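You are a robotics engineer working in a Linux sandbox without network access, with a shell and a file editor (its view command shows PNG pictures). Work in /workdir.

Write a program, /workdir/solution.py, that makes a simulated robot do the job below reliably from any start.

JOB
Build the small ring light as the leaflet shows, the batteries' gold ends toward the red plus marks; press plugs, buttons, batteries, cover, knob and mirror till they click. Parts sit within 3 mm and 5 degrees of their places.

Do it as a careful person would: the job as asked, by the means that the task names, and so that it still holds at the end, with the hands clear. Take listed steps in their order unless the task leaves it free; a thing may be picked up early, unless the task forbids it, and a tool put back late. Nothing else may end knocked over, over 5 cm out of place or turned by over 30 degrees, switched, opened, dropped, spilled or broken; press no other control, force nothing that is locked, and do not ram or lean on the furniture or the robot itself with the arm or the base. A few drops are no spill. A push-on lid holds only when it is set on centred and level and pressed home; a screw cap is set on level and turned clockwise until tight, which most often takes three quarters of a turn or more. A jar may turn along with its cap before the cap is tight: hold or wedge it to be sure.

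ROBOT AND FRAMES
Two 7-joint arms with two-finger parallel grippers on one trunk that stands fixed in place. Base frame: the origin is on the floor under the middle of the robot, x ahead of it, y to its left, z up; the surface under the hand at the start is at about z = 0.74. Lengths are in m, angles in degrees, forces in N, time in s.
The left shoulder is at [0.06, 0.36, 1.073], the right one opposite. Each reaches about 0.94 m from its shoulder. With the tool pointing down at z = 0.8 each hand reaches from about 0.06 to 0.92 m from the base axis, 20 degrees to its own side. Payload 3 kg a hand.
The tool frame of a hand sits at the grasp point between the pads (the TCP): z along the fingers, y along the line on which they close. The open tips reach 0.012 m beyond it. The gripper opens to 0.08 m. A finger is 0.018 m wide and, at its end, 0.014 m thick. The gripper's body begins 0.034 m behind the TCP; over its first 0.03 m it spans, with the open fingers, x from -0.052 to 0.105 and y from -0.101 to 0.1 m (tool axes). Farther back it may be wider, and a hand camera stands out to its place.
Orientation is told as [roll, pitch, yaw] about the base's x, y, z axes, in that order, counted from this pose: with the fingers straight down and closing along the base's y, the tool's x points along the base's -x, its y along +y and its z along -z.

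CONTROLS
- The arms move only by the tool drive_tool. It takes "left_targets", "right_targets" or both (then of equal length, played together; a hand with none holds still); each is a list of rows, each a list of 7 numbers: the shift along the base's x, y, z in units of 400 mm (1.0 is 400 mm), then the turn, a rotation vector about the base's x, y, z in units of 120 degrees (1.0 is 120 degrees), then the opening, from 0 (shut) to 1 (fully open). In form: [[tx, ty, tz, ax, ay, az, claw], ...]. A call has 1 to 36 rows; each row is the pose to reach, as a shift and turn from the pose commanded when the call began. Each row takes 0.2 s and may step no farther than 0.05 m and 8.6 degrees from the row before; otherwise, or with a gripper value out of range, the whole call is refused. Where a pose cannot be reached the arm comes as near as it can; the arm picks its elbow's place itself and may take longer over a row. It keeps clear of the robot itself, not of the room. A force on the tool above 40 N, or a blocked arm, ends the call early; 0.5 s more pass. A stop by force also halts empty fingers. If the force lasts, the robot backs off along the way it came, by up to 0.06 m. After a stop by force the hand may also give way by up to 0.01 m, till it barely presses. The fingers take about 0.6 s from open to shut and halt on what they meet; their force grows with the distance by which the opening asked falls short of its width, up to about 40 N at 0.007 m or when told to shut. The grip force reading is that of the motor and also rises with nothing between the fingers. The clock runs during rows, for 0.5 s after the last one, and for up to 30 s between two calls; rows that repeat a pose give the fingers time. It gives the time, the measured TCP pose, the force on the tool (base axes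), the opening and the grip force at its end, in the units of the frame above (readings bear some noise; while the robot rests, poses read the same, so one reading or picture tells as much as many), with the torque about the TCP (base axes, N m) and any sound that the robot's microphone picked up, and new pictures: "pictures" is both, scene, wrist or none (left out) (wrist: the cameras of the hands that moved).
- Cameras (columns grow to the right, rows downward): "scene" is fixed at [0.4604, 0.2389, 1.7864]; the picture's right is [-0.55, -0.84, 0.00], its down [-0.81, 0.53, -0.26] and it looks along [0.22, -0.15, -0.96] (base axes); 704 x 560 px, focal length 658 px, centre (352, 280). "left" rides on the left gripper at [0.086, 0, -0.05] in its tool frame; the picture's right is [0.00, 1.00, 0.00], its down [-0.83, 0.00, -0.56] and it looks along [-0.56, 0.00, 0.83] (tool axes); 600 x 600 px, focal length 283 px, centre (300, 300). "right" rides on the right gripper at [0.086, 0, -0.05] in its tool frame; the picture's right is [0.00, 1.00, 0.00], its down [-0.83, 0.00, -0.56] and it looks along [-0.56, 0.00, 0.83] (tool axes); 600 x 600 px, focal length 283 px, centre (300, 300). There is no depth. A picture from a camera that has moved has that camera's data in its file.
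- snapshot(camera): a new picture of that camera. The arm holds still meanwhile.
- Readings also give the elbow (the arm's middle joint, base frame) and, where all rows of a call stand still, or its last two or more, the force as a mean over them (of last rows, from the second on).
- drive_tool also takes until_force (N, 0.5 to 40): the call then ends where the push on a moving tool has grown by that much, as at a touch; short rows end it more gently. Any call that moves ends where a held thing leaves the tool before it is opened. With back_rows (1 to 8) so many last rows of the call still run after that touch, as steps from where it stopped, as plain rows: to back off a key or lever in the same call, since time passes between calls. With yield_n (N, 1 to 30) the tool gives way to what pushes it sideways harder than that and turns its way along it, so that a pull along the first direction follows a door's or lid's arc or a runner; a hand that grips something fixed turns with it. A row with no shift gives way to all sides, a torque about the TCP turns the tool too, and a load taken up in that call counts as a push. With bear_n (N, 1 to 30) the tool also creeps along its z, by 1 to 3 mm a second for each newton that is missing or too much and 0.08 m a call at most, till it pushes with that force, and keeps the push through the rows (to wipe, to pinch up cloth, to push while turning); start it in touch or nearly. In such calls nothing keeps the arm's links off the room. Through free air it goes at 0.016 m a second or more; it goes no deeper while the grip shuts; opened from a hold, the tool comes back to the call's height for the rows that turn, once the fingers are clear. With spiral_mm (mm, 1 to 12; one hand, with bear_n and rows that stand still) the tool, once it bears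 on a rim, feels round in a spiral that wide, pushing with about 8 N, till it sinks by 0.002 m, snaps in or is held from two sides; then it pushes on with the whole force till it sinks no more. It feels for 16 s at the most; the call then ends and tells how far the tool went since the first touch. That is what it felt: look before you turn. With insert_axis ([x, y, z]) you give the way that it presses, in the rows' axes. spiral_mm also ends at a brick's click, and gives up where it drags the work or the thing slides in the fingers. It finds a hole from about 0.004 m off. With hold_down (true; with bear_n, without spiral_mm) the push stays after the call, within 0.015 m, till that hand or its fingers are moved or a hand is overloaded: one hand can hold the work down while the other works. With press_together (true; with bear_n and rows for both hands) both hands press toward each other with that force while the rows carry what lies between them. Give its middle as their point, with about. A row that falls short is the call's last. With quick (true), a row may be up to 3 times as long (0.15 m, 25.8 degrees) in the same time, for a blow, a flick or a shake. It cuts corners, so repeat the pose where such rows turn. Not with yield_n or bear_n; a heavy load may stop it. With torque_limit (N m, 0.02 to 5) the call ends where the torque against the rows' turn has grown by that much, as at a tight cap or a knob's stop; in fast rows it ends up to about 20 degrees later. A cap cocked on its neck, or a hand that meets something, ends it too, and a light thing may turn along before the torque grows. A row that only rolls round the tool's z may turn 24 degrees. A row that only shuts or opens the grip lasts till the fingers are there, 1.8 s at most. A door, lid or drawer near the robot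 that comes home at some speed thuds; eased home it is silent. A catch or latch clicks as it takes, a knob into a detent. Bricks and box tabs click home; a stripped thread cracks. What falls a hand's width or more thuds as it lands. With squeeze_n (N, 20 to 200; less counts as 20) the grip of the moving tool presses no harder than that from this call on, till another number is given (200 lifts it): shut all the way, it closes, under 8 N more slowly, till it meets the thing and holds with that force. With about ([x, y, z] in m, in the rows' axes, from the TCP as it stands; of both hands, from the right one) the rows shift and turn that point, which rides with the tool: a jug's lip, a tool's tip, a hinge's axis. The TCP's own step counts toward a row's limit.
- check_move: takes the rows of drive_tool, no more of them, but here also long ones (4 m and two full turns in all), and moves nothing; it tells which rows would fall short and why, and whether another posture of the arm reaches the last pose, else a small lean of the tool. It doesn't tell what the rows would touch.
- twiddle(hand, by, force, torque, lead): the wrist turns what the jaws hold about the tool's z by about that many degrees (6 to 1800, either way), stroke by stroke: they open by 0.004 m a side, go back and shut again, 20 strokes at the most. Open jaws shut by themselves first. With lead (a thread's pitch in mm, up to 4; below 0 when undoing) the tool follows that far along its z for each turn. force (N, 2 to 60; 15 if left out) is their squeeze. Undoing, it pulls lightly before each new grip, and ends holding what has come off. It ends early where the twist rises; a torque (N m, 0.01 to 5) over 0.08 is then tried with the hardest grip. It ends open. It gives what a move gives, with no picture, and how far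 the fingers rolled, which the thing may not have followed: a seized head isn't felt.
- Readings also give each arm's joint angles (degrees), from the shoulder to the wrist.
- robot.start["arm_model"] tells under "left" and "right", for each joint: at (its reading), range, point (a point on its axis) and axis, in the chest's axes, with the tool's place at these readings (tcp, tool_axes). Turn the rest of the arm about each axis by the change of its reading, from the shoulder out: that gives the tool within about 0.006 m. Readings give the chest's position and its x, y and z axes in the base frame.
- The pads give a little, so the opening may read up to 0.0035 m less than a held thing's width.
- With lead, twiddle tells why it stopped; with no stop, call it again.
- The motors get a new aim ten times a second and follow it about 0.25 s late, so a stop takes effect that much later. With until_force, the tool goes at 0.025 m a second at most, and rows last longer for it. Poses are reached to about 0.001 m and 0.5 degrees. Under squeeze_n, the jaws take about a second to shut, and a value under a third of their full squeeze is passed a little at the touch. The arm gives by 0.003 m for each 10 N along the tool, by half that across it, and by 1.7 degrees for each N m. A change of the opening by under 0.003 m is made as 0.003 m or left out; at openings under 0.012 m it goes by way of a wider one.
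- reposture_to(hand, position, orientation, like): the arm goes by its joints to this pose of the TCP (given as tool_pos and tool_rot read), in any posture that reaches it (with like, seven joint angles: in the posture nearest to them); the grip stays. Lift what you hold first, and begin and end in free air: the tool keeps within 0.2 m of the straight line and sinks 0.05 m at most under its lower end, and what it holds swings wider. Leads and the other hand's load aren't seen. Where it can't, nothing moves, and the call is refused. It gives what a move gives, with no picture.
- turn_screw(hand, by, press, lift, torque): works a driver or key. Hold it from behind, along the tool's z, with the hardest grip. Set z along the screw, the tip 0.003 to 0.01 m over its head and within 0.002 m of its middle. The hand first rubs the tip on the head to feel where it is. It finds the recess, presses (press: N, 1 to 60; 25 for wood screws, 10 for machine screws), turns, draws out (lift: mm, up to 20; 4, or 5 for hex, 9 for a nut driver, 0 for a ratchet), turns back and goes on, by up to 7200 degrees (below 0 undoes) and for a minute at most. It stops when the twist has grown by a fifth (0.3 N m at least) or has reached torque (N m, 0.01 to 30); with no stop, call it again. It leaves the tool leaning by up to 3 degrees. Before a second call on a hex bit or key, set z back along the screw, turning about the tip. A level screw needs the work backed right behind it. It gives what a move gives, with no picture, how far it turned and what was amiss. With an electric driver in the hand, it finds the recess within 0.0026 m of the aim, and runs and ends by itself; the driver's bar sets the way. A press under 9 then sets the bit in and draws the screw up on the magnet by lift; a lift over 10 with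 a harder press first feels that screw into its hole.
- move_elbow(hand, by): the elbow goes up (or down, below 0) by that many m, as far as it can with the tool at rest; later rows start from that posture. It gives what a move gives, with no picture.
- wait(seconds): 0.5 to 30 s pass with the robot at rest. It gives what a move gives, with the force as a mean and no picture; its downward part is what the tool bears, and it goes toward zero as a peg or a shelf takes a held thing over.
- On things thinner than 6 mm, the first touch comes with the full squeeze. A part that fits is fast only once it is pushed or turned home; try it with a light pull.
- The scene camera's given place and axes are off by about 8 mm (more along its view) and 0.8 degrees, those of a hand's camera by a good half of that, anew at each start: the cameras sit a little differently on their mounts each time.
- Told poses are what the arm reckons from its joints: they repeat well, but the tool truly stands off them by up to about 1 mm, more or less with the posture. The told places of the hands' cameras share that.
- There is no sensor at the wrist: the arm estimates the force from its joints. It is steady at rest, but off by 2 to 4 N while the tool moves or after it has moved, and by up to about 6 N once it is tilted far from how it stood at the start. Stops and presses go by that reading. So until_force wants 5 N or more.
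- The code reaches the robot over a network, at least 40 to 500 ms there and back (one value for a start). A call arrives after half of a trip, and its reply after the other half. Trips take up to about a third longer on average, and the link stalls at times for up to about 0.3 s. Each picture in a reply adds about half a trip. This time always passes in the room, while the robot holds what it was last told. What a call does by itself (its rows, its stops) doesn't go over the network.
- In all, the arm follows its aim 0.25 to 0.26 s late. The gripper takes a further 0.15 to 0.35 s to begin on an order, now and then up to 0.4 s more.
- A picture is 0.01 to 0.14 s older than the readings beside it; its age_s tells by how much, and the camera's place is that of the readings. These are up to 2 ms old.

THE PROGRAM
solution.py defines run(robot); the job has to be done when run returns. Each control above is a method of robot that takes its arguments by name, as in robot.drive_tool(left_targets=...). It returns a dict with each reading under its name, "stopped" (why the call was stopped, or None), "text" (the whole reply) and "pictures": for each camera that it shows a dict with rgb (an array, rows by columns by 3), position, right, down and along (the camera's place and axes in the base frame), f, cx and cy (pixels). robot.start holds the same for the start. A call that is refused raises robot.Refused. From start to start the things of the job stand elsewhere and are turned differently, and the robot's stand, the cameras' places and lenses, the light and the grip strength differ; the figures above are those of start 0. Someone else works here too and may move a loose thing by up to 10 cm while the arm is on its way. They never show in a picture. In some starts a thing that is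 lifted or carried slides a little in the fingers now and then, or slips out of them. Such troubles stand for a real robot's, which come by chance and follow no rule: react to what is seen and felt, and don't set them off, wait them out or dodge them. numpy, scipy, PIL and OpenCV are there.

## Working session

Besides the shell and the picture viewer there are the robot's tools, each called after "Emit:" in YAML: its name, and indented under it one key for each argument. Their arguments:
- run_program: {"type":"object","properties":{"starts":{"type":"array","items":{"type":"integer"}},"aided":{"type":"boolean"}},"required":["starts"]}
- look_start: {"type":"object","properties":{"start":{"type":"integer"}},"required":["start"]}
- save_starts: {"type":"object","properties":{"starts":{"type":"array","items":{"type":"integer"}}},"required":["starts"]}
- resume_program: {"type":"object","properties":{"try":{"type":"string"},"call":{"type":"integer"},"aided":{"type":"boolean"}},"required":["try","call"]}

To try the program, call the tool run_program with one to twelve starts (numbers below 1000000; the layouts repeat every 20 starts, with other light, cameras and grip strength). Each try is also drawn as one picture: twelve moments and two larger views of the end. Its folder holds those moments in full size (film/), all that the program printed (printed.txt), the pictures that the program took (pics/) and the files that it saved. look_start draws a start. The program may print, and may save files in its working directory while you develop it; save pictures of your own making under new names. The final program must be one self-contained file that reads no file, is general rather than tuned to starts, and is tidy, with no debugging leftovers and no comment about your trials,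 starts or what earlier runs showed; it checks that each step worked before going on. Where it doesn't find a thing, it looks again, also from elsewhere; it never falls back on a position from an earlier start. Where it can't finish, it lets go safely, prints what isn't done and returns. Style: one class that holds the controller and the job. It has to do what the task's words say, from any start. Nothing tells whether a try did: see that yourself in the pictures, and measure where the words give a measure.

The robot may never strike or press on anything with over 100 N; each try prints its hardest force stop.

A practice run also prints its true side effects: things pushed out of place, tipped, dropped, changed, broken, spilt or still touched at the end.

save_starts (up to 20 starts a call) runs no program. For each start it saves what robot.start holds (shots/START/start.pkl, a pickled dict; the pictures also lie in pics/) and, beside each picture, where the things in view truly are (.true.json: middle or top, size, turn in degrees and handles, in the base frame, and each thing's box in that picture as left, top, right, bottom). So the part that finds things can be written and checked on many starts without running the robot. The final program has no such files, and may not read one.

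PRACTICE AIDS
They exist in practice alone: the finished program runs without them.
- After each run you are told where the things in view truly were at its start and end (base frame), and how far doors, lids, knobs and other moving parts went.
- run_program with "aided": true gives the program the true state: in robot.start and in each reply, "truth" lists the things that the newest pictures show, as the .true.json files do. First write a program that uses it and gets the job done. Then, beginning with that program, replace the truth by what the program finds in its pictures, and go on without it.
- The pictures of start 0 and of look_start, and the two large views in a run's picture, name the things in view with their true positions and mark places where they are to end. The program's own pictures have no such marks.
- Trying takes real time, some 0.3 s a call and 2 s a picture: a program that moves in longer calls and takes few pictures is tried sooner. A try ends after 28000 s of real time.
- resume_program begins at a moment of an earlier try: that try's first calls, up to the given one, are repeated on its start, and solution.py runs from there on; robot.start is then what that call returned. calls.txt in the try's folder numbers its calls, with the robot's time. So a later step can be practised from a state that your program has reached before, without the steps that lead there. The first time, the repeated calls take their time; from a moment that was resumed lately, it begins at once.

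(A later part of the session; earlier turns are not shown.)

```bash
cd /workdir && cat src/p1_shapes.py src/p2_see.py
```

```text
"""Builds the small ring light from the parts on the two trays.

Lengths are in mm and angles in degrees. Poses are 4 x 4 matrices in the base frame. Things are
described as lists of convex pieces, each with a colour; they are found by matching these models
against the pictures of the hand cameras.
"""
from contextlib import contextmanager, suppress
from itertools import product
from types import SimpleNamespace as Record

import cv2
import numpy as np
from scipy.optimize import linear_sum_assignment
from scipy.spatial.transform import Rotation


def pose(x=0.0, y=0.0, z=0.0, yaw=0.0, pitch=0.0, roll=0.0):
    matrix = np.eye(4)
    matrix[:3, :3] = Rotation.from_euler("ZYX", [yaw, pitch, roll], degrees=True).as_matrix()
    matrix[:3, 3] = x, y, z
    return matrix


def moved(frame, points):
    return np.asarray(points, float) @ frame[:3, :3].T + frame[:3, 3]


def nudged(frame, step, axes=np.eye(3)):
    """The frame, shifted and turned in place by six numbers that count along the given axes."""
    result = frame.copy()
    result[:3, 3] += axes @ step[:3]
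    result[:3, :3] = Rotation.from_rotvec(axes @ step[3:], degrees=True).as_matrix() @ frame[:3, :3]
    return result


def heading(frame):
    return np.degrees(np.arctan2(-frame[0, 1], frame[1, 1]))


def slant(frame):
    return np.degrees(np.arccos(np.clip(frame[2, 2], -1, 1)))


def wrapped(angle, period=360.0):
    return (angle + period / 2) % period - period / 2


def polar(radius, angle):
    return np.stack([radius * np.cos(np.radians(angle)), radius * np.sin(np.radians(angle))], -1)


def prism(corners, low, high):
    return np.array([(x, y, z) for z in (low, high) for x, y in corners], float)


def box(x0, x1, y0, y1, low, high):
    return prism([(x0, y0), (x1, y0), (x1, y1), (x0, y1)], low, high)


def disc(radius, low, high, at=(0, 0), sides=36):
    return prism(polar(radius, np.arange(sides) * 360 / sides) + at, low, high)


def arc(inner, outer, half_angle, low, high):
    cuts = np.linspace(-half_angle, half_angle, int(half_angle / 2.5) + 1)
    return [prism(np.r_[polar(inner, pair), polar(outer, pair[::-1])], low, high) for pair in zip(cuts, cuts[1:])]


def coloured(colour, pieces):
    return [(colour, piece) for piece in pieces]


def housing_shape():
    """Origin on the table under the ring's middle; the handle points along -x."""
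    sides, posts = (1, -1), (0, 120, 240)
    plate = [box(-175.6, -82.2, -36.5, 36.5, 1.3, 5), box(-100, -78, -30, 30, 1.3, 4.5)]
    marks = [box(x - a, x + a, -8 - b, -8 + b, 5, 5.7) for x in (-103, -121)
             for a, b in ((4.4, 1.1), (1.1, 4.4))]
    ring = arc(50, 82, 180, 1.3, 5) + arc(50, 51.8, 180, 1.3, 11.4) + arc(80.2, 82, 180, 1.3, 11.4)
    spokes = [moved(pose(yaw=a), box(0, 50.5, -4.7, 4.7, 1.3, 7.2)) for a in posts]
    hub = [disc(14, 1.3, 10.8), disc(3.5, 1.3, 19.3, sides=12)]
    walls = [wall * (1, side, 1) for side in sides for wall in (
        box(-133, -91, 26.5, 29.3, 1.3, 25.2), box(-133, -130, 12.5, 29.3, 1.3, 25.2),
        box(-94, -91, 12.5, 29.3, 1.3, 25.2))]
    pins = [np.r_[disc(4, 15, 24.9, polar(66, a), 16), disc(2.7, 15, 26.6, polar(66, a), 16)]
            for a in posts]
    return (coloured("black", plate) + coloured("red", marks) + coloured("black", ring + spokes + hub)
            + [("steel", disc(7.9, 9.3, 9.4, (-156, 0))), (None, disc(3.3, 9.4, 17.5, (-156, 0), 12))]
            + coloured("black", walls) + coloured("gold", pins))


def part_shapes():
    """Origins lie under the middle of each part; curved parts bulge along +x."""
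    bow = lambda inner, outer, low, high: [piece - (66, 0, 0) for piece in arc(inner, outer, 55.5, low, high)]
    lamps = [moved(pose(-66, yaw=side * angle), box(r - 2.05, r + 2.05, -2.15, 2.15, 3.8, 3.9))
             for r in (60, 72) for side in (1, -1) for angle in range(11, 44, 8)]
    rod = lambda y0, y1: disc(7.1, y0, y1, (0, 7.2))[:, [0, 2, 1]]
    slab = lambda inset, low, high: np.concatenate(
        [disc(2.8, low, high, (i * (20.9 - inset), j * (29.3 - inset)), 12)
         for i in (1, -1) for j in (1, -1)])
    return {
        "board": coloured("green", bow(53.2, 78.4, 0, 3)) + coloured("yellow", lamps)
        + [("black", box(-6, 6, -8, 8, 3, 10))],
        "plug": [("red", disc(8.2, 1.5, 8.7)), ("hole", disc(4.3, 8.6, 8.7))],
        "diffuser": coloured("shade", bow(53.5, 54.8, 0, 12.2) + bow(77.2, 78.5, 0, 12.2))
        + coloured("white", map(np.vstack, zip(bow(53.5, 78.5, 11.2, 12.2), bow(55.1, 77.3, 12.2, 13.2)))),
        "button": [("tan", np.r_[disc(10.85, 0, 8.3), disc(9.85, 8.3, 9.7)])],
        "battery": [("gold", rod(-24.2, -9.3)), ("blue", rod(-9.3, 24.5))],
        "mirror": [("tan", np.r_[disc(24.7, 0.2, 9.5, sides=60), disc(24.3, 9.5, 10, sides=60)]),
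                   ("glass", disc(22.7, 9.5, 9.6, sides=60))],
        "knob": [("pink", np.r_[disc(10.6, 0, 12), disc(9.9, 12, 13.2)])],
        "cover": [("grey", np.r_[slab(0.1, 0, 8), slab(0.7, 8, 9)])],
    }


def pad_shape(gap):
    """The two dark finger pads, in the hand's frame."""
    g = gap / 2
    pad = np.r_[box(-9.56, 9.56, g, g + 8.97, -9.69, 4.67), box(-6.54, 6.54, g, g + 8.97, -12, -9.69)]
    return [(colour, piece * (1, side, 1)) for side in (1, -1)
            for colour, piece in (("pad", pad), (None, box(-9, 9, g - 2.5, g + 0.5, -10, 6)))]


def hand_shape(gap):
    """What the hand may hide in its own camera's picture, in the hand's frame."""
    g = gap / 2
    finger = (box(-10, 10, g - 0.5, g + 15, -12, 9.5),
              np.r_[box(-10, 10, g + 5, g + 16, 8, 9), box(-11.5, 11.5, g + 12, g + 26, 25, 30)],
              box(-12, 12, g + 5, g + 28, 26, 42))
    return coloured(None, [piece * (1, side, 1) for side in (1, -1) for piece in finger]
                    + [box(-24, 24, -100, 100, 34, 60)])


def round_the_ring(first, height):
    return [pose(yaw=first + turn) @ pose(66, 0, height) for turn in (0, 120, 240)]


def facts(colours, low, high, period, grip, gap, release, seats=(), turn=360, snug=0, stand=0):
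    """What is known about a kind of thing.

    colours, low, high: the colours of its outline, and the heights of its near and far edges
    period: the turn after which it looks the same, 0 if it is round
    grip: the hand's frame while it holds the thing; gap: the opening that is read then
    release: the opening that lets it go in its seat
    seats: its places on the housing; turn: the step between the ways it may be put there
    snug: the depth over which it has to be pressed till it clicks
    stand: the height of its rest on the tray
    """
    return Record(**locals())


PARTS = {  # in the order of the leaflet
    "board": facts(["green"], 0, 3, 360, pose(z=16.5), 15, 22, round_the_ring(60, 4.8), stand=8),
    "plug": facts(["red"], 1.6, 8.6, 0, pose(z=15.5), 15.8, 22.5, round_the_ring(0, 7.2), 180, 8.5),
    "diffuser": facts(["white"], 0, 12.6, 360, pose(-0.9, 0, 18.5, 90), 24.8, 33, round_the_ring(60, 7.1)),
    "button": facts(["tan"], 0, 9, 0, pose(z=15.3), 21.1, 29, round_the_ring(0, 20.9), 30, 1.5),
    "battery": facts(["gold", "blue"], 4.4, 10, 360, pose(z=17, yaw=90), 13.2, 18.5,
                     [pose(-103, 0, 9.6), pose(-121, 0, 9.6)], snug=6, stand=3.7),
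    "mirror": facts(["tan"], 0, 9.5, 0, pose(z=15.2), 49.1, 57, [pose(0, 0, 11.3)], 30, 2),
    "knob": facts(["pink"], 0, 12.5, 0, pose(z=17), 20.2, 28, [pose(-156, 0, 10)], 180, 1.5),
    "cover": facts(["grey"], 0, 8.5, 180, pose(z=14.8), 63.3, 73, [pose(-112, 0, 19)], 180, 2.5),
}
RESTS = {"board": [box(-10, 9, -2.5, 2.5, -8, 0), box(-27, 5, 31.5, 36.5, -8, 0), box(-27, 5, -36.5, -31.5, -8, 0)],
         "battery": [box(-10.5, 10.5, 16, 21, -3.7, 5), box(-10.5, 10.5, -21, -16, -3.7, 5)]}  # fixed to the tray
TUMBLERS = ("plug", "button", "knob")  # the parts that can be stood up again when they have fallen over
THINGS = dict(PARTS, housing=facts(["black"], 1, 9, 360, pose(66, 0, 14.8, 90), 34.3, 44))
BOX_HOLD = pose(-112, 0, 19), 58.3  # the grip and the gap of a hand that holds the housing by its battery box
SHAPES = dict(part_shapes(), housing=housing_shape())

# For each colour, the mix of red, green and blue that drops when one steps off it.
CONTRAST = {"black": (-1, -1, -1), "pad": (-1, -1, -1), "hole": (-1, -1, -1), "steel": (1, 1, 1),
            "white": (1, 1, 1), "green": (-1, 1, 0), "yellow": (1, 0, 0), "red": (1, -1, 0),
            "pink": (1, -1, 0), "tan": (1, -1, 0), "glass": (-1, 1, 0), "gold": (1, 0, -1),
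            "blue": (-1, 0, 1), "grey": (0, 0, 0), "shade": (0, 0, 0)}

# For each colour, the least and the most of log(red/green), log(blue/green) and log(brightness),
# all against the table top.
TINTS = {"black": ((-2, -2, -6), (2, 2, -1.3)), "green": ((-3, -3, -3), (-0.45, -0.15, 1)),
         "red": ((0.7, -3, -3), (4, 0.05, 1)), "pink": ((0.3, 0.08, -2), (0.95, 0.4, 1)),
         "tan": ((0.1, -0.6, -1.5), (0.5, -0.1, 0.3)), "gold": ((0, -4, -2), (0.6, -0.55, 1)),
         "blue": ((-3, 0.3, -2.5), (0.1, 3, 1)), "grey": ((-0.1, -0.05, -1.3), (0.05, 0.12, 0)),
         "white": ((-0.11, -0.08, -0.9), (0.04, 0.1, 1)), "tray": ((-0.3, -0.1, -1.2), (-0.15, 0.05, 0.3)),
         "rim": ((-1, -0.5, -3), (-0.13, 0.05, 0.3)),
         "table": ((-0.05, -0.08, -1.1), (0.07, 0.06, 0.4))}

# The camera on a hand. A hand's frame is level when its fingers point down; they close along y.
LENS = np.eye(4)
LENS[:3] = [[0, 0.8274, 0.5616, -86], [1, 0, 0, 0], [0, 0.5616, -0.8274, 50]]
GAMMA = 2.2
BODY = np.array([(x, y, 34) for x in np.linspace(-105, 52, 12) for y in np.linspace(-101, 101, 15)])

SIDES = {"left": 1, "right": -1}
SHOULDERS = {hand: np.array([60, 360 * side, 1073]) for hand, side in SIDES.items()}
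PARKED = {hand: pose(410, 340 * side, 1020) for hand, side in SIDES.items()}
PARKED_JOINTS = [3, -30, 0, 153, 0, 57, 3]
TABLE, TRAY_FLOOR, TRAY_RIM, LEAFLET_SLOPE = 740, 3.6, 14, 3
HOUSING_TOP = 29  # a part that is this high above the table touches nothing on the housing
MARGIN = 9  # how much wider than a part the fingers open to take it
PATIENCE = 24  # how many steps may pass without a seat being filled
CARRY = 62  # the height above the table at which a hand travels
REACH, EASY_REACH = 785, 625  # how far from its shoulder a level hand works at the most, and best
STAGES = (0.25, 0.5, 0.75, 1)  # the shares of the way by which the housing is slid

# Charts of the table are arrays with one entry for each point of this grid.
CELL = 2
GRID = np.stack(np.mgrid[200:1200:CELL, -800:800:CELL], -1).astype(float)


def likeness(tint, colour):
    least, most = np.array(TINTS[colour], np.float32)
    excess = np.maximum(np.maximum(least - tint[..., :3], tint[..., :3] - most), 0) / (0.04, 0.04, 0.2)
    return np.exp(-(excess ** 2).sum(-1)).astype(np.float32)


def cells(points):
    index = np.round((points[..., :2] - GRID[0, 0]) / CELL).astype(int)
    return tuple(np.clip(index[..., i], 0, GRID.shape[i] - 1) for i in (0, 1))


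def stamp(chart, points, value):
    """Fills the convex hull of some points on a chart of the table."""
    cv2.fillConvexPoly(chart, cv2.convexHull(np.transpose(cells(points)[::-1]).astype(np.int32)), value)


def depth_in(mask):
    """How far each point of a chart lies inside a mask."""
    return cv2.distanceTransform(mask.astype(np.uint8), cv2.DIST_L2, 5) * CELL


def wide_part(mask, width):
    """What is left of a mask without the bits that are narrower along y than a width."""
    return cv2.morphologyEx(mask.astype(np.uint8), cv2.MORPH_OPEN, np.ones((1, width // CELL | 1))) > 0


def corners_of(shape):
    return np.concatenate([piece for _, piece in shape])


def finger_points(gap):
    """Points on the underside of the fingers, in the hand's frame."""
    return np.array([(x, side * (gap / 2 + y), -12) for side in (1, -1) for x in (-9, -3, 3, 9)
                     for y in (0, 3, 6, 9, 11.5, 14)])


def bearing(hand, point):
    x, y = point[:2] - SHOULDERS[hand][:2]
    return np.degrees(np.arctan2(y, x))


def coordinates(hand, frame):
    """A hand's frame as six numbers, the yaw counted within the range of the wrist."""
    yaw, pitch, roll = Rotation.from_matrix(frame[:3, :3]).as_euler("ZYX", degrees=True)
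    middle = bearing(hand, frame[:3, 3]) - 45 * SIDES[hand]
    return np.r_[frame[:3, 3], middle + wrapped(yaw - middle), pitch, roll]


def path(hand, start, goal):
    """Frames that lead along a straight line, in steps that the arm takes as rows."""
    first, last = coordinates(hand, start), coordinates(hand, goal)
    steps = int(max(np.linalg.norm((last - first)[:3]) / 45, abs(last - first)[3:].sum() / 7.5)) + 1
    return [pose(*numbers) for numbers in np.linspace(first, last, steps + 1)[1:]]


def at_height(frame, height):
    return pose(z=height - frame[2, 3]) @ frame


def level_poses(kind, frame):
    """The level poses that may stand for a thing when a level hand is to take it.

    A round part on its side is taken deeper, and with its top toward the hand's camera.
    """
    known, (x, y, _) = THINGS[kind], frame[:3, 2]
    yaws = heading(frame) + np.arange(0, 360, known.period or 15)
    if kind in TUMBLERS and np.hypot(x, y) > 0.6:
        yaws = [np.degrees(np.arctan2(-y, -x))]
    base = moved(frame, (0, 0, known.high / 2)) - (0, 0, known.high / 2 + 4 * (x * x + y * y))
    return [pose(*base, yaw) for yaw in yaws]


def leaning_grip(part, grip, frame):
    """The grip on a part that a hand at a frame has taken askew.

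    The hand can't lean enough to undo a large tilt; such a part is let go where it topples upright.
    """
    x, _, z = moved(pose(yaw=-heading(frame)), part.pose[:3, 2])
    tilt = wrapped(np.degrees(np.arctan2(-x, z)) - 90) + 90
    lean, depth = np.interp(tilt, (-25, 25, 90, 180), (-25, 25, 50, 72)), grip[2, 3] - PARTS[part.kind].high / 2
    grip = grip @ pose(z=-depth, pitch=lean) @ pose(z=depth)
    return pose(z=max(9 - moved(grip, BODY)[:, 2].min(), 0)) @ grip


class RingLightBuilder:
    """Drives the robot and does the job. A step that goes amiss raises RuntimeError and is tried anew."""

    def __init__(self, robot):
        self.robot, self.reply = robot, robot.start
        self.aim = {hand: self.measured(hand) for hand in SIDES}
        self.opening = {hand: 80 for hand in SIDES}
        self.mount = {"left": LENS, "right": LENS, "above": pose(roll=180)}
        self.white = {}
        self.table = TABLE
        self.ground = np.full(GRID.shape[:2], -1, np.float32)  # the height of free, flat ground, else -1
        self.fixed = np.zeros(GRID.shape[:2], np.float32)  # the height of tray rims and of the leaflet
        self.tops = self.fixed  # the same, with what else the gripper's body has to stay above
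        self.housing = None
        self.first_heading = None  # that of the housing, once the table has been surveyed
        self.seats = [Record(kind=kind, pose=seat, filled=False) for kind in PARTS for seat in PARTS[kind].seats]
        self.loose = []
        self.held = None
        self.clicked = False
        self.last_seen = {}
        self.fallen = set()  # the kinds of which a part has slipped out of the fingers
        self.failed_grasps = []
        self.idle = 0  # the steps that have passed since a seat was filled

    # ---------------------------------------------------------------- matching shapes to pictures

    def make_view(self, hand, reply):
        picture = reply["pictures"][hand]
        u, _, v = np.linalg.svd(np.transpose([picture["right"], picture["down"], picture["along"]]))
        tool = np.eye(4)
        tool[:3, :3] = u @ v @ LENS[:3, :3].T
        tool[:3, 3] = np.multiply(reply[hand + "_tool_pos"], 1000)
        rgb = np.asarray(picture["rgb"], np.float32)
        return Record(hand=hand, tool=tool, gap=reply[hand + "_finger_gap"] * 1000, f=picture["f"],
                      centre=np.array([picture["cx"], picture["cy"]]) - 0.5,
                      rgb=cv2.GaussianBlur(rgb, (0, 0), 0.6),
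                      light=cv2.GaussianBlur((rgb / 255) ** GAMMA, (0, 0), 0.6))

    def project(self, view, points):
        """Pixels and depths of points."""
        camera = view.tool @ self.mount[view.hand]
        local = (points - camera[:3, 3]) @ camera[:3, :3]
        depth = local[..., 2]
        return local[..., :2] / np.maximum(depth, 1)[..., None] * view.f + view.centre, depth

    def outline(self, view, shape, frame, hiders):
        """Points on the visible colour borders of a shape, with their pixels, normals and colours."""
        corners = corners_of(shape)
        pixels, depth = self.project(view, moved(frame, corners))
        size = np.array(view.rgb.shape[1::-1])
        low, high = np.clip(pixels.min(0) - 8, 0, size), np.clip(pixels.max(0) + 8, 0, size)
        labels = np.zeros(((high - low) * 3 + 4).astype(int)[::-1], np.uint8)
        colours = sorted({colour for colour, _ in shape if colour})
        borders = [np.zeros((0, 3), int)]

        def paint(pieces, uv, distance, own):
            """Paints the pieces from low to high, and from far to near."""
            ends = np.cumsum([len(piece) for _, piece in pieces])
            layers = [(round(piece[:, 2].max()), -distance[end - len(piece):end].mean(), end - len(piece), end, colour)
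                      for (colour, piece), end in zip(pieces, ends)]
            for _, _, first, end, colour in sorted(layers):
                span = slice(first, end)
                if distance[span].min() > 5:
                    hull = cv2.convexHull(uv[span].astype(np.float32), returnPoints=False)[:, 0] + span.start
                    label = colours.index(colour) + 1 if own and colour else 255
                    cv2.fillConvexPoly(labels, np.round((uv[hull] - low) * 48).astype(np.int32), label, 8, 4)
                    if label < 255:
                        borders.append(np.c_[hull, np.roll(hull, -1), np.full(len(hull), label)])

        paint(shape, pixels, depth, True)
        for pieces, place in hiders:
            paint(pieces, *self.project(view, moved(place, corners_of(pieces))), False)
        a, b, label = np.concatenate(borders).T
        length = np.linalg.norm(pixels[b] - pixels[a], axis=1)
        ends = np.r_[0, np.cumsum(length)]
        along = np.arange(1, ends[-1], 2.0)
        i = np.searchsorted(ends, along) - 1
        a, b, label, share = a[i], b[i], label[i], (along - ends[i]) / length[i]
        tangent = (pixels[b] - pixels[a]) / length[i, None]
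        spot, normal = pixels[a] + (pixels[b] - pixels[a]) * share[:, None], tangent[:, ::-1] * (1, -1)

        def beside(offset):
            cell = np.round((spot + normal * offset - low) * 3).astype(int)
            cell = np.clip(cell, 0, np.array(labels.shape[::-1]) - 1)
            return labels[cell[:, 1], cell[:, 0]]

        outside = beside(0.6)
        keep = (((spot > 6) & (spot < size - 7)).all(1) & (beside(-0.6) == label) & (beside(-1.8) == label)
                & (outside != label) & (outside != 255) & (beside(2.5) == outside) & (beside(4) != 255))
        share = (share * depth[a] / (share * depth[a] + (1 - share) * depth[b]))[:, None]
        points = corners[a] * (1 - share) + corners[b] * share
        colours = np.array(colours)[label - 1]
        keep &= (colours != "black") | (points[:, 2] > 2.5)  # lower edges blend into their own shadow
        return points[keep], spot[keep], normal[keep], colours[keep]

    def match(self, view, shape, frame, hiders, reach):
        """Looks across the shape's outline for the picture's edges, up to reach pixels away."""
        points, spot, normal, colours = self.outline(view, shape, frame, hiders)
        if len(points) == 0:
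            return Record(view=view, points=points, pixels=spot, normal=normal, expected=0)
        steps = np.arange(-reach - 2, reach + 2.01, 0.25)
        grid = (spot[:, None] + normal[:, None] * steps[:, None]).astype(np.float32)
        mix = np.array([CONTRAST[colour] for colour in colours], np.float32)
        mix /= np.maximum(np.linalg.norm(mix, axis=1, keepdims=True), 1)

        def drop(image):
            profile = cv2.remap(image, grid[..., 0], grid[..., 1], cv2.INTER_CUBIC, borderMode=cv2.BORDER_REPLICATE)
            return profile[:, :-6] - profile[:, 6:]

        change, sharp = drop(view.rgb) * self.white[view.hand][1] / self.white[view.hand], drop(view.light)
        strength = np.where(mix.any(1)[:, None], np.einsum("nsc,nc->ns", change, mix), np.linalg.norm(change, axis=2))
        steps, rows = steps[3:-3], np.arange(len(points))
        best = np.argmax(strength * np.exp(-0.22 * (steps / reach) ** 2) * (abs(steps) <= reach), 1)
        strong = strength[rows, best] > 4
        sharp = np.einsum("nsc,nc->ns", sharp, sharp[rows, best])  # along the step in colour that is really there
        for _ in range(6):
            best = np.clip(best + np.argmax([sharp[rows, best + k] for k in (-1, 0, 1)], 0) - 1, 1, len(steps) - 2)
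        before, peak, after = (sharp[rows, best + k] for k in (-1, 0, 1))
        found = strong & (peak >= before) & (peak >= after)
        offset = steps[best] + 0.125 * (before - after) / np.minimum(before - 2 * peak + after, -1e-9)
        return Record(view=view, points=points[found], pixels=(spot + normal * offset[:, None])[found],
                      normal=normal[found], expected=len(points))

    def misfit(self, match, frame):
        return ((self.project(match.view, moved(frame, match.points))[0] - match.pixels) * match.normal).sum(1)

    def confirmed(self, match, frame):
        """The share of an outline that lies on the picture's edges."""
        return np.sum(abs(self.misfit(match, frame)) < 0.9) / max(match.expected, 30)

    @staticmethod
    def solve(errors, guess, spread, scale):
        """Robust least squares for numbers that are expected to lie within their spread of zero."""
        for _ in range(3):
            error = errors(guess)
            slope = np.stack([(errors(guess + step) - error) * 100 for step in np.eye(len(guess)) / 100], 1)
            weighted = slope.T / (1 + (error / scale) ** 2) / (12 * scale ** 2)
            guess = guess - np.linalg.solve(weighted @ slope + np.diag(spread ** -2),
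                                            weighted @ error + guess * spread ** -2)
        return guess

    def shape_of(self, kind):
        """The model of a thing; that of the housing comes with the parts that are in it."""
        shape = list(SHAPES[kind])
        for seat in self.seats:
            if kind == "housing" and seat.filled:
                exact = seat.kind in ("button", "mirror", "knob")
                shape += [(colour if exact else None, moved(seat.pose, piece)) for colour, piece in SHAPES[seat.kind]]
        return shape

    def fit(self, views, kind, frame, spread, reaches, hiders=(), axes=np.eye(3), step=np.zeros(6)):
        """Refines a thing's pose; support is the share of its outline that the pictures confirm."""
        shape = self.shape_of(kind)
        spread = np.maximum(np.multiply(spread, (1, 1, 1, 1, 1, THINGS[kind].period > 0)), 1e-3)
        for reach in reaches:
            matches = [self.match(view, shape, nudged(frame, step, axes),
                                  [*hiders, (hand_shape(view.gap), view.tool)], reach) for view in views]
            errors = lambda x: np.concatenate([self.misfit(m, nudged(frame, x, axes)) for m in matches])
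            step = self.solve(errors, step, spread, reach / 3)
        frame = nudged(frame, step, axes)
        shares = [self.confirmed(match, frame) for match in matches]
        return Record(kind=kind, pose=frame, step=step, support=min(np.mean(shares), min(shares) + 0.2))

    def refit(self, views, kind, frame, wide, narrow, starts=(np.zeros(6),), **options):
        """Fits a thing that may have shifted; where it clearly has not, its known pose keeps its weight."""
        best = self.fit(views, kind, frame, narrow, (5, 3, 2, 1.5), **options)
        for start in starts:
            if best.support > 0.82:
                break
            rough = self.fit(views, kind, frame, wide, (9, 5, 3, 2), step=np.array(start, float), **options).step
            spread = np.where(abs(rough) > 2.5 * np.maximum(narrow, (0, 0, 0.6, 1, 1, 0.6)), wide, narrow)
            trial = self.fit(views, kind, frame, spread, (3, 2, 1.5), step=rough * (spread > 0.5), **options)
            if trial.support > best.support + 0.04:
                best = trial
        return best

    def rough_mount(self, hand, views):
        """Shifts a camera on its hand till the dark finger pads fit, which are the same in all its pictures."""
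        view, self.mount[hand] = views[0], LENS
        brightness = cv2.GaussianBlur(np.max([view.rgb[..., 1] for view in views], 0), (0, 0), 1)
        points, _, normal, _ = self.outline(view, pad_shape(view.gap), view.tool, [])
        shifts = np.mgrid[-10:11, -10:11, -28:29].reshape(3, -1).T @ LENS[:3, :3].T
        pixels = self.project(view, moved(view.tool, points[::3] - shifts[:, None]))[0]
        outer, inner = (cv2.remap(brightness, (pixels + side * normal[::3]).astype(np.float32), None, cv2.INTER_LINEAR,
                                  borderMode=cv2.BORDER_REPLICATE) for side in (2, -2))
        contrast = np.clip(np.log((outer + 9) / (inner + 9)), 0, 1).sum(1)
        self.mount[hand] = pose(*shifts[np.argmax(contrast)]) @ LENS

    def adjust_mount(self, hand, views, housing):
        """Finds just how a camera sits on its hand from pictures of the housing and the finger pads."""
        spread = np.array([8, 8, 8, 1, 1, 1, 20, 20, 2, 1e-3, 1e-3, 5])
        numbers = np.r_[(self.mount[hand] - LENS)[:3, 3], np.zeros(9)]

        def placed(x):
            self.mount[hand] = nudged(LENS, x[:6])
            return nudged(housing, x[6:])

        def errors(x):
            frame = placed(x)
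            return np.concatenate([self.misfit(m, frame) for m in matches]
                                  + [self.misfit(m, m.view.tool) for m in pads])

        for reach in (14, 9, 9, 6, 4, 3, 2, 1.5):
            frame = placed(numbers)
            matches = [self.match(v, SHAPES["housing"], frame, [(hand_shape(v.gap), v.tool)], reach) for v in views]
            pads = [self.match(v, pad_shape(v.gap), v.tool, [], min(reach, 4)) for v in views]
            numbers = self.solve(errors, numbers, spread, reach / 3)
        frame = placed(numbers)
        return frame, min(self.confirmed(match, frame) for match in matches)
```

```bash
cd /workdir && cat src/p3_find.py src/p4_move.py
```

```text
    # ---------------------------------------------------------------- searching pictures

    def take_white(self, view):
        """Takes the colour of the table top, the brightest of the wide plain surfaces, as white."""
        rgb = view.rgb[::4, ::4].reshape(-1, 3) + 1
        tint = np.log(rgb[:, [0, 2]] / rgb[:, [1]])
        cast = np.median(tint[rgb[:, 1] >= np.percentile(rgb[:, 1], 70)], 0)
        plain = rgb[(abs(tint - cast) < 0.1).all(1)]
        self.white[view.hand] = np.median(plain[plain[:, 1] >= np.median(plain[:, 1])], 0)

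    def tints(self, view, known=()):
        """Returns a function that reads the tint and the roughness of the picture at points in the room.

        The hand and any known things are blanked out.
        """
        level = np.log((view.rgb + 4) / (self.white[view.hand] + 4)).astype(np.float32)
        rough = np.hypot(*np.gradient(cv2.GaussianBlur(level[..., 1], (0, 0), 0.8)))
        image = np.dstack([level[..., 0] - level[..., 1], level[..., 2] - level[..., 1], level.max(2), rough])
        for shape, frame in [(hand_shape(view.gap), view.tool), *((SHAPES[thing.kind], thing.pose) for thing in known)]:
            for _, piece in shape:
                hull = cv2.convexHull(self.project(view, moved(frame, piece))[0].astype(np.int32))
                cv2.fillConvexPoly(image, hull, (9, 9, 9, 9))

        def read(spots, height):
            points = np.dstack([spots, np.broadcast_to(height, spots.shape[:2])])
            return cv2.remap(image, self.project(view, points)[0].astype(np.float32), None, cv2.INTER_LINEAR,
                             borderValue=(9, 9, 9, 9))
        return read

    def rim_of(self, kind):
        """Some points on the outline of a thing seen from above, with their directions and colours."""
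        view = Record(hand="above", tool=pose(z=1e4), f=2e4, centre=np.array([400, 400]), rgb=np.empty((800, 800)))
        points, _, normal, colours = self.outline(view, SHAPES[kind], np.eye(4), [])
        on_rim = np.isin(colours, THINGS[kind].colours)
        points, normal, colours = points[on_rim], normal[on_rim] * (1, -1), colours[on_rim]
        lever = np.c_[normal, (points[:, 0] * normal[:, 1] - points[:, 1] * normal[:, 0]) * (THINGS[kind].period > 0)]
        weight = np.cumsum(np.sum(lever @ np.linalg.pinv(lever.T @ lever) * lever, 1))  # ends and corners tell most
        chosen = np.searchsorted(weight, (np.arange(64) + 0.5) / 64 * weight[-1])
        return points[chosen], np.degrees(np.arctan2(normal[chosen, 1], normal[chosen, 0])), colours[chosen]

    def guesses(self, view, kind, around, radius, known):
        """Yields the poses within a square round a point at which a thing's outline shows, best first."""
        thing, (points, directions, colours), read = THINGS[kind], self.rim_of(kind), self.tints(view, known)
        half, margin = int(radius / CELL), int(np.linalg.norm(points[:, :2], axis=1).max() / CELL) + 2
        span = slice(-half - margin, half + margin + 1)
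        spots = around[:2] + CELL * np.stack(np.mgrid[span, span], -1)
        camera = (view.tool @ self.mount[view.hand])[:3, 3]
        away = spots - camera[:2]
        aside = np.clip(np.hypot(np.linalg.norm(away, axis=2), camera[2] - around[2]) / 150, 1.5, 4)[..., None]
        evidence = {}
        for sector in range(16):
            normal = polar(1, sector * 22.5)
            height = around[2] + np.where(away @ normal > 0, thing.high, thing.low)
            inner, outer = read(spots - aside * normal, height), read(spots + aside * normal, height)
            contrast = np.clip(np.linalg.norm((inner - outer)[..., :3] * (2, 2, 1), axis=2) / 0.2 - 0.2, 0, 1)
            for colour in thing.colours:
                edges = likeness(inner, colour) * contrast * (outer[..., 3] < 1)
                evidence[colour, sector] = cv2.dilate(edges.astype(np.float32), np.ones((3, 3))) * 0.8 + edges * 0.2
        size = 2 * half + 1
        best, best_yaw = np.zeros((2, size, size), np.float32)
        for yaw in range(0, max(thing.period, 1), 5):
            shifts = np.round(moved(pose(yaw=yaw), points)[:, :2] / CELL).astype(int) + margin
            sectors = np.round((directions + yaw) / 22.5).astype(int) % 16
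            score = np.zeros_like(best)
            for (i, j), sector, colour in zip(shifts, sectors, colours):
                score += evidence[colour, sector][i:i + size, j:j + size]
            best_yaw[score > best] = yaw
            best = np.maximum(best, score)
        for _ in range(16):
            i, j = np.unravel_index(np.argmax(best), best.shape)
            if best[i, j] < 0.45 * len(points):
                return
            yield pose(*spots[i + margin, j + margin], around[2], best_yaw[i, j]), best[i, j] / len(points)
            cv2.circle(best, (int(j), int(i)), 7, 0, -1)

    def find(self, view, kind, around, radius, known=(), doubt=0):
        """The things of a kind that a picture shows round a point, apart from known ones; best first."""
        found = []
        for guess, score in self.guesses(view, kind, around, radius, known):
            if any(self.covers(view, other, guess[:3, 3]) for other in [*known, *found]):
                continue
            thing = self.fit([view], kind, guess, (4, 4, 3 if kind == "housing" else 0.7, 0, 0, 4), (4, 2.5, 1.5))
            sight = (view.tool @ self.mount[view.hand] - guess)[:3, 3]
            failures = sum(np.linalg.norm((thing.pose - frame)[:2, 3]) < 15 for frame in self.failed_grasps)
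            thing.merit, thing.sight = score + thing.support - 0.1 * failures, sight / sight[2]
            if thing.merit > 1.3 - doubt and (score > 0.72 - doubt or thing.support > 0.85 or kind == "housing"):
                found.append(thing)
        return sorted(found, key=lambda thing: -thing.merit)

    def covers(self, view, thing, point):
        """Whether a point falls on a thing in a picture."""
        pixel = tuple(self.project(view, point + (0, 0, 3))[0])
        hulls = [cv2.convexHull(self.project(view, moved(thing.pose, piece))[0].astype(np.float32))
                 for _, piece in SHAPES[thing.kind]]
        return any(cv2.pointPolygonTest(hull, pixel, True) > -4 for hull in hulls)

    def note_parts(self, view, kind, around, rises=(0,), doubt=0):
        """Adds the loose parts that a picture shows round a point, at some heights above their rests."""
        seated = [Record(kind=seat.kind, pose=self.housing @ seat.pose) for seat in self.seats if seat.filled]
        alike = [other for other in self.loose + seated if PARTS[other.kind].colours == PARTS[kind].colours]
        middles = [np.r_[around[:2], self.table + TRAY_FLOOR + PARTS[kind].stand + rise] for rise in rises]
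        found = [part for middle in middles for part in self.find(view, kind, middle, 190, alike, doubt)]
        for part in sorted(found, key=lambda part: -part.merit):
            new = not any(self.covers(view, other, part.pose[:3, 3]) for other in self.lying_about(kind))
            if new and self.missing(kind) and self.fixed[cells(part.pose[:3, 3])] <= TRAY_RIM:
                self.loose.append(part)

    def find_trays(self, views):
        """The trays' outlines as rectangles, each from the first of the pictures that shows all of it."""
        trays = []
        for view in views:
            green = depth_in(likeness(self.tints(view)(GRID, self.table + TRAY_RIM), "rim") > 0.5) > 3
            count, labels = cv2.connectedComponents(green.astype(np.uint8))
            for label in np.nonzero(np.bincount(labels.ravel(), green.ravel(), count) > 5000)[0]:
                middle, size, turn = cv2.minAreaRect(GRID[labels == label].astype(np.float32))
                new = all(np.linalg.norm(np.subtract(middle, other[0])) > 150 for other in trays)
                if new and 250 < min(size) and max(size) < 300 and np.linalg.norm(middle - self.housing[:2, 3]) < 500:
                    trays.append((middle, np.add(size, 4), turn))
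        return trays

    def chart_table(self, views):
        """Charts the free table top, the trays, and the leaflet that leans behind them."""
        def rectangle(tray, extra):
            return cv2.boxPoints((tray[0], tray[1] + 2 * extra, tray[2]))

        trays = self.find_trays(views)
        plain, green = np.zeros((2, *GRID.shape[:2]), np.uint8)
        for view in views:
            tint = self.tints(view)(GRID, self.table)
            plain |= depth_in((likeness(tint, "table") > 0.5) & (tint[..., 3] < 0.05)) > 2
            green |= likeness(tint, "tray") > 0.5
        for tray in trays:
            stamp(plain, rectangle(tray, 30), 1)
        stamp(plain, moved(self.housing, np.r_[disc(104, 0, 0), box(-197, 0, -60, 60, 0, 0)]), 1)
        _, labels = cv2.connectedComponents((depth_in(plain) > 10).astype(np.uint8))
        top = depth_in(labels != labels[cells(self.housing[:3, 3])]) <= 10
        beyond = GRID[..., 0] > moved(self.housing, (-46, 0, 0))[0]
        behind = wide_part(~wide_part(~np.maximum.accumulate(beyond & ~top), 30), 80)
        self.fixed = np.cumsum(behind, 0, np.float32) * CELL * LEAFLET_SLOPE
        self.ground = np.where(wide_part(top, 300) & ~behind, 0, -1).astype(np.float32)
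        for tray in trays:
            stamp(self.fixed, rectangle(tray, 0), TRAY_RIM)
            stamp(self.fixed, rectangle(tray, -4), TRAY_FLOOR)
            stamp(self.ground, rectangle(tray, 0), -1)
        self.ground[(self.fixed == np.float32(TRAY_FLOOR)) & (green > 0)] = TRAY_FLOOR
        self.tops = self.fixed

    def chart_under_parts(self):
        """Charts what the parts hide of the trays: their rests, and else the bare floor."""
        for part in self.loose:
            for rest in RESTS.get(part.kind, ()):
                stamp(self.fixed, moved(part.pose, rest), moved(part.pose, rest)[:, 2].max() - self.table)
        hidden = depth_in(self.heights() <= self.fixed) < 14
        self.ground[hidden & (self.fixed == np.float32(TRAY_FLOOR))] = TRAY_FLOOR

    # ---------------------------------------------------------------- moving

    def measured(self, hand):
        return pose(*np.multiply(self.reply[hand + "_tool_pos"], 1000), *self.reply[hand + "_tool_rot"][::-1])

    def gap(self, hand):
        return self.reply[hand + "_finger_gap"] * 1000

    def force(self, hand):
        return np.array(self.reply[hand + "_ft_force"])

    def move(self, hand, goal, opening=None, rest=0, **options):
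        """Moves a hand along a straight line and keeps it there for some more rows."""
        if opening is not None:
            self.opening[hand] = min(opening, 80)
        frames = path(hand, self.aim[hand], goal) + [goal] * rest
        while frames:
            start, leg, frames = self.aim[hand], frames[:22], frames[22:]
            rows = [[*(frame - start)[:3, 3] / 400,
                     *Rotation.from_matrix(frame[:3, :3] @ start[:3, :3].T).as_rotvec(degrees=True) / 120,
                     self.opening[hand] / 80] for frame in leg]
            self.reply = self.robot.drive_tool(**{hand + "_targets": np.array(rows).tolist()}, **options)
            self.clicked |= "snap" in str(self.reply.get("heard"))
            if self.reply["stopped"] or "out of reach" in self.reply["text"]:
                self.aim[hand] = self.measured(hand)
                raise RuntimeError(f"the {hand} hand did not arrive: {self.reply['stopped'] or 'out of reach'}")
            self.aim[hand] = leg[-1]

    def settle(self, hand, goal):
        """Takes out what is left between a hand and its goal."""
        self.aim[hand] = self.measured(hand)
        self.move(hand, goal, rest=1)

    def above(self, frame):
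        """The frame at the height at which a hand travels; a leaning hand needs more."""
        return at_height(frame, self.table + CARRY + slant(frame) / 3)

    def rise(self, hand):
        if self.aim[hand][2, 3] < self.above(self.aim[hand])[2, 3] - 5:
            self.move(hand, self.above(self.aim[hand]))

    def park(self, hand):
        """Draws a hand back, with the elbow straight above the arm and so clear of any wall."""
        if np.linalg.norm(self.aim[hand] - PARKED[hand]) < 3:
            return
        self.rise(hand)
        self.move(hand, at_height(pose(-30) @ self.aim[hand], max(self.aim[hand][2, 3], self.table + 170)))
        try:
            self.reply = self.robot.reposture_to(hand=hand, position=(PARKED[hand][:3, 3] / 1000).tolist(),
                                                 orientation=[0, 0, 0], like=PARKED_JOINTS)
            self.aim[hand] = self.measured(hand)
        except self.robot.Refused:
            self.sweep(hand, PARKED[hand], None)

    def swivel(self, hand):
        """How far an elbow stands out to the side of its arm."""
        elbow = np.multiply(self.reply[hand + "_elbow"], 1000) - SHOULDERS[hand]
        return abs(elbow[:2] @ polar(1, bearing(hand, self.aim[hand][:3, 3]) + 90))

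    def sweep(self, hand, goal, opening):
        """Moves through the air, drawing back on the way where the leaflet is near."""
        if min(self.headroom(frame) for frame in path(hand, self.aim[hand], goal)) < 5:
            for via in (self.aim[hand], goal):
                self.move(hand, pose(-70) @ via)
        self.move(hand, goal, opening, rest=1)

    def travel(self, hand, goal, opening=None):
        """Brings a hand to a place above the things, with the other one out of the way."""
        if self.headroom(goal) < 5:
            raise RuntimeError("the leaflet is in the way")
        for other in SIDES:
            if other != hand:
                self.park(other)
        if self.swivel(hand) > 65 and not self.held:
            self.park(hand)
        self.rise(hand)
        self.sweep(hand, goal, opening)

    def look(self, hand):
        self.move(hand, self.aim[hand], pictures="wrist")
        return self.make_view(hand, self.reply)

    def look_at(self, hand, point, height, turn=0):
        """Takes a picture of a point on the table, with the hand at a given height and turned aside."""
        yaw, shoulder = bearing(hand, point) + turn, SHOULDERS[hand][:2]
        arm = point[:2] - polar(0.6 * height - 56, yaw) - shoulder
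        spot = shoulder + arm * min(1, (REACH - 15) / np.linalg.norm(arm))
        self.travel(hand, pose(*spot, self.table + height, yaw), None if self.held else 80)
        return self.look(hand)

    def lower(self, hand, goal, start, snug=0, most=5):
        """Feels its way down from a height above the goal; only the last, snug part may take force.

        It goes one step past a click. Returns how far above the goal the hand stopped.
        """
        self.move(hand, pose(z=start + 2) @ goal, rest=1)
        self.settle(hand, pose(z=start) @ goal)
        idle, home, self.clicked = self.force(hand), False, False
        while True:
            push, off = self.force(hand) - idle, (self.measured(hand) - goal)[:3, 3]
            if home or off[2] < -2.5 or push[2] > (most if off[2] < snug + 1.5 else 6):
                break
            home = self.clicked
            aside = 0.08 * push[:2] if push[2] > 3 else -0.5 * off[:2]
            down = 3 if push[2] < 2 and off[2] > snug + 5 else 1.5
            self.move(hand, pose(*aside, -down) @ self.aim[hand], rest=1)
        self.move(hand, at_height(self.aim[hand], self.measured(hand)[2, 3]))
        return off[2]

    # ---------------------------------------------------------------- planning

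    def open_seats(self, kind=None):
        return [seat for seat in self.seats if not seat.filled and kind in (None, seat.kind)]

    def lying_about(self, kind):
        return [part for part in self.loose if part.kind == kind]

    def forget(self, part):
        self.loose = [other for other in self.loose if other is not part]

    def missing(self, kind):
        """How many of the parts of a kind are neither in their seats nor at a known place."""
        return len(self.open_seats(kind)) - len(self.lying_about(kind))

    def headroom(self, frame):
        """How far the gripper's body stays above the leaflet, the trays and the things."""
        points = moved(frame, BODY)
        return np.min(points[:, 2] - self.table - self.tops[cells(points)])

    def heights(self, leaving_out=None):
        """A chart of how high things stand on the table, without the thing at a given pose."""
        things = [thing for thing in [*self.loose, Record(kind="housing", pose=self.housing)]
                  if thing.pose is not leaving_out]
        pieces = [moved(thing.pose, piece) for thing in things for _, piece in self.shape_of(thing.kind)]
        chart = np.zeros_like(self.fixed)
        for piece in sorted(pieces, key=lambda piece: piece[:, 2].max()):
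            stamp(chart, piece, piece[:, 2].max() - self.table)
        return np.maximum(chart, self.fixed)

    def finger_room(self, kind, frame):
        """A chart of the distance to whatever is in the way of fingertips that take a thing at a pose."""
        tips = (level_poses(kind, frame)[0] @ THINGS[kind].grip)[2, 3] - 12
        return depth_in(self.heights(frame) < tips - 0.5 - self.table)

    def effort(self, hand, frame, gap=0, room=None):
        """How awkward a frame is for a hand; infinite where it can't be there."""
        arm = moved(frame, (0, 0, 207)) - SHOULDERS[hand]
        along = arm @ frame[:3, 2]
        span = np.hypot(along, np.sqrt(arm @ arm - along ** 2) - 88)
        turn = wrapped(heading(frame) - bearing(hand, frame[:3, 3]) + 45 * SIDES[hand])
        if span > (706 if room is None else 710) or abs(turn) > 155 or self.headroom(frame) < 8:
            return np.inf
        cost = abs(turn - 45 * SIDES[hand]) / 90 + max(span - 690, 0) / 10 + max(-SIDES[hand] * frame[1, 3], 0) / 100
        if room is not None:
            clear = room[cells(moved(frame, finger_points(gap)))]
            cost += max(5 - clear.min(), 0) + 3 * np.sum(clear == 0)
            cost += 25 * sum(np.linalg.norm((frame - other)[:3, 3]) < 8 and abs(frame[:3, 1] @ other[:3, 1]) > 0.95
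                             for other in self.failed_grasps)
        return cost

    def way_to_take(self, hand, part, grip, room):
        """The least effort for taking a part with a grip, and the part's level pose that goes with it."""
        return min(((self.effort(hand, lying @ grip, PARTS[part.kind].gap + 2, room), lying)
                    for lying in level_poses(part.kind, part.pose)), key=lambda way: way[0])

    def way_to_seat(self, hand, seat, grip, housing=None):
        """The least effort for filling a seat with a grip, and the part's pose on the housing."""
        housing = self.housing if housing is None else housing
        poses = [seat.pose @ pose(yaw=turn) for turn in range(0, 360, PARTS[seat.kind].turn)]
        return min(((self.effort(hand, housing @ seated @ grip), seated) for seated in poses), key=lambda way: way[0])

    @staticmethod
    def grips(kind, makeshift=False):
        """Ways to hold a part. Makeshift ones reach farther, but serve only to bring it nearer."""
        grip = PARTS[kind].grip
        grips = [grip, grip @ pose(yaw=180)] if PARTS[kind].period == 360 else [grip]
        if not makeshift:
            return grips
        leans = [7, 14, -21, -28]  # the camera leaves more room for leaning away from it
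        if kind == "diffuser":
            grips = [pose(-66) @ pose(yaw=turn) @ pose(66) @ grip for grip in grips for turn in (22, -22, 45, -45)]
            leans.append(0)
        lift = 0.4 if kind == "board" else -1.4  # a finger has to stay above a board's lamps
        return [grip @ pose(z=lift + 0.06 * abs(lean), pitch=-lean) for grip in grips for lean in leans]

    def hands_for(self, seat, housing=None):
        """The hands that can fill a seat."""
        return [hand for hand in SIDES
                if any(self.way_to_seat(hand, seat, grip, housing)[0] < np.inf for grip in self.grips(seat.kind))]

    def direct_effort(self, part, seat, room):
        return min(self.way_to_take(hand, part, grip, room)[0] + self.way_to_seat(hand, seat, grip)[0]
                   for hand in SIDES for grip in self.grips(part.kind))

    def plan(self, kind):
        """Chooses the next part and its seat, and the hand and the grip to take it with."""
        seats, parts = self.open_seats(kind), self.lying_about(kind)
        rooms = [self.finger_room(kind, part.pose) for part in parts]
        costs = np.minimum([[self.direct_effort(part, seat, room) for seat in seats]
                            for part, room in zip(parts, rooms)], 1000)
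        places = moved(self.housing, [seat.pose[:3, 3] for seat in seats])
        in_the_way = [np.linalg.norm(part.pose[:3, 3] - places, axis=1).min() < 90 for part in parts]
        i, j = min(zip(*linear_sum_assignment(costs)), key=lambda pair: (not in_the_way[pair[0]], costs[pair]))
        part, seat, plans = parts[i], seats[j], []
        for makeshift, hand in product((False, True), SIDES):
            detour = 30 if hand in self.hands_for(seat) else 30 + 8 * self.idle
            for grip in self.grips(kind, makeshift):
                cost, lying = self.way_to_take(hand, part, grip, rooms[i])
                if makeshift:
                    cost += detour + 10 + slant(grip) / 7
                else:
                    cost += min(self.way_to_seat(hand, seat, grip)[0], detour)
                plans.append(Record(cost=cost, part=part, seat=seat, hand=hand, grip=grip, lying=lying,
                                    makeshift=makeshift))
        best = min(plans, key=lambda plan: plan.cost)
        if best.cost == np.inf:
            self.forget(part)
            self.failed_grasps.append(part.pose)
            raise RuntimeError(f"no hand reaches the {kind}")
        return best

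    def free_spot(self, held):
        """A pose on free ground for the held part, from which a hand can take it on to its seat."""
        kind = held.seat.kind
        room = depth_in((self.ground >= 0) & (self.heights() < self.ground + 1))
        spots, outline = GRID[::5, ::5][room[::5, ::5] > 12], corners_of(SHAPES[kind])
        outline = np.r_[outline, (outline + np.roll(outline, 1, 0)) / 2, [(0, 0, 0)]]
        hands = [held.hand] if held.hand in self.hands_for(held.seat) else SIDES
        strain = abs(np.max([np.linalg.norm(spots - SHOULDERS[hand][:2], axis=1) for hand in hands], 0) - EASY_REACH)
        remote = np.maximum(np.linalg.norm(spots - self.housing[:2, 3], axis=1) - 380, 0)  # a wall may be near there
        choices = []
        for yaw in range(0, PARTS[kind].period or 180, 30):
            clear = room[cells(spots[:, None] + moved(pose(yaw=yaw), outline)[:, :2])].min(1)
            penalty = np.maximum(strain - 75, 0) / 20 + np.maximum(26 - clear, 0) / 3 + strain / 1000 + remote / 5
            choices += [(penalty[i], *spots[i], yaw) for i in np.argsort(np.where(clear > 6, penalty, np.inf))[:8]
                        if clear[i] > 6]
        best, least = None, np.inf
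        for penalty, x, y, yaw in choices:
            part = Record(kind=kind, pose=pose(x, y, self.table + self.ground[cells(np.array([x, y]))], yaw))
            cost, lying = self.way_to_take(held.hand, part, held.grip, room)
            cost += penalty
            if cost < least:
                cost += min(self.direct_effort(part, held.seat, room), 500)
            if cost < least:
                best, least = lying, cost
        if best is None:
            raise RuntimeError(f"there is no free spot for the {kind}")
        return best

    def way_to_slide(self, slide, room):
        """The least effort for sliding the housing, with the hand, the grip and the gap that go with it."""
        known = THINGS["housing"]
        holds = [(pose(yaw=side * angle) @ known.grip, known.gap) for angle in (40, 60, 80) for side in (1, -1)]
        ways = []
        for hold, gap in [*holds, BOX_HOLD]:
            for hand, grip in product(SIDES, (hold, hold @ pose(yaw=180))):
                cost = self.effort(hand, self.housing @ grip, gap + MARGIN, room)
                cost += max(self.effort(hand, nudged(self.housing, slide * share) @ grip) for share in STAGES)
                ways.append((cost, hand, grip, gap))
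        return min(ways, key=lambda way: way[0])

    def best_slide(self, kind):
        """The small shift and turn of the housing that brings its open seats, first a kind's, best within reach."""
        slides = np.mgrid[-200:41:10, -150:151:10, :1, :1, :1, -84:85:12].reshape(6, -1).T

        def spots(points, share=1):
            x, y = (np.asarray(points) @ self.housing[:3, :3].T)[:, :2].T
            angle = np.degrees(np.arctan2(y, x)) + share * slides[:, 5:]
            return polar(np.hypot(x, y), angle) + self.housing[:2, 3] + share * slides[:, None, :2]

        moving, turned = slides.any(1), abs(wrapped(heading(self.housing) + slides[:, 5] - self.first_heading))
        cost = (60 + 600 * (turned > 26)) * moving + np.linalg.norm(slides * (1, 1, 0, 0, 0, 2), axis=1)
        handle = np.array([(x, y, 0) for x in (-176, -145, -115) for y in (-37, 37)])
        for ground, radius, wanted in ((self.heights(self.housing) < 1, 100, 8), (self.ground == 0, 82, 4)):
            room, outline = depth_in(ground), np.r_[disc(radius, 0, 0)[:36], handle]
            wanted = np.minimum(room[cells(moved(self.housing, outline))] - 2, wanted)
            for share in STAGES:
                cost[(room[cells(spots(outline, share))] < wanted).any(1)] = np.inf
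        for seat in self.open_seats():
            near, direct = np.zeros((2, len(slides)), bool)
            for shoulder in SHOULDERS.values():
                within = np.linalg.norm(spots([seat.pose[:3, 3]])[:, 0] - shoulder[:2], axis=1) < REACH - 10 * moving
                near |= within
                direct |= within & all(np.linalg.norm(part.pose[:2, 3] - shoulder[:2]) < REACH + 50
                                       for part in self.lying_about(seat.kind))
            cost += (50 + 200 * max(self.idle - 4, 0) * (seat.kind == kind)) * ~direct + 1000 * ~near
        room = self.finger_room("housing", self.housing)
        for enough, slide in product((all, any), slides[np.argsort(cost)[:min(np.isfinite(cost).sum(), 500)]]):
            served = enough(self.hands_for(seat, nudged(self.housing, slide)) for seat in self.open_seats(kind))
            if served and (not slide.any() or self.way_to_slide(slide, room)[0] < np.inf):
                return slide
        raise RuntimeError(f"no seat for a {kind} can be brought within reach")
```

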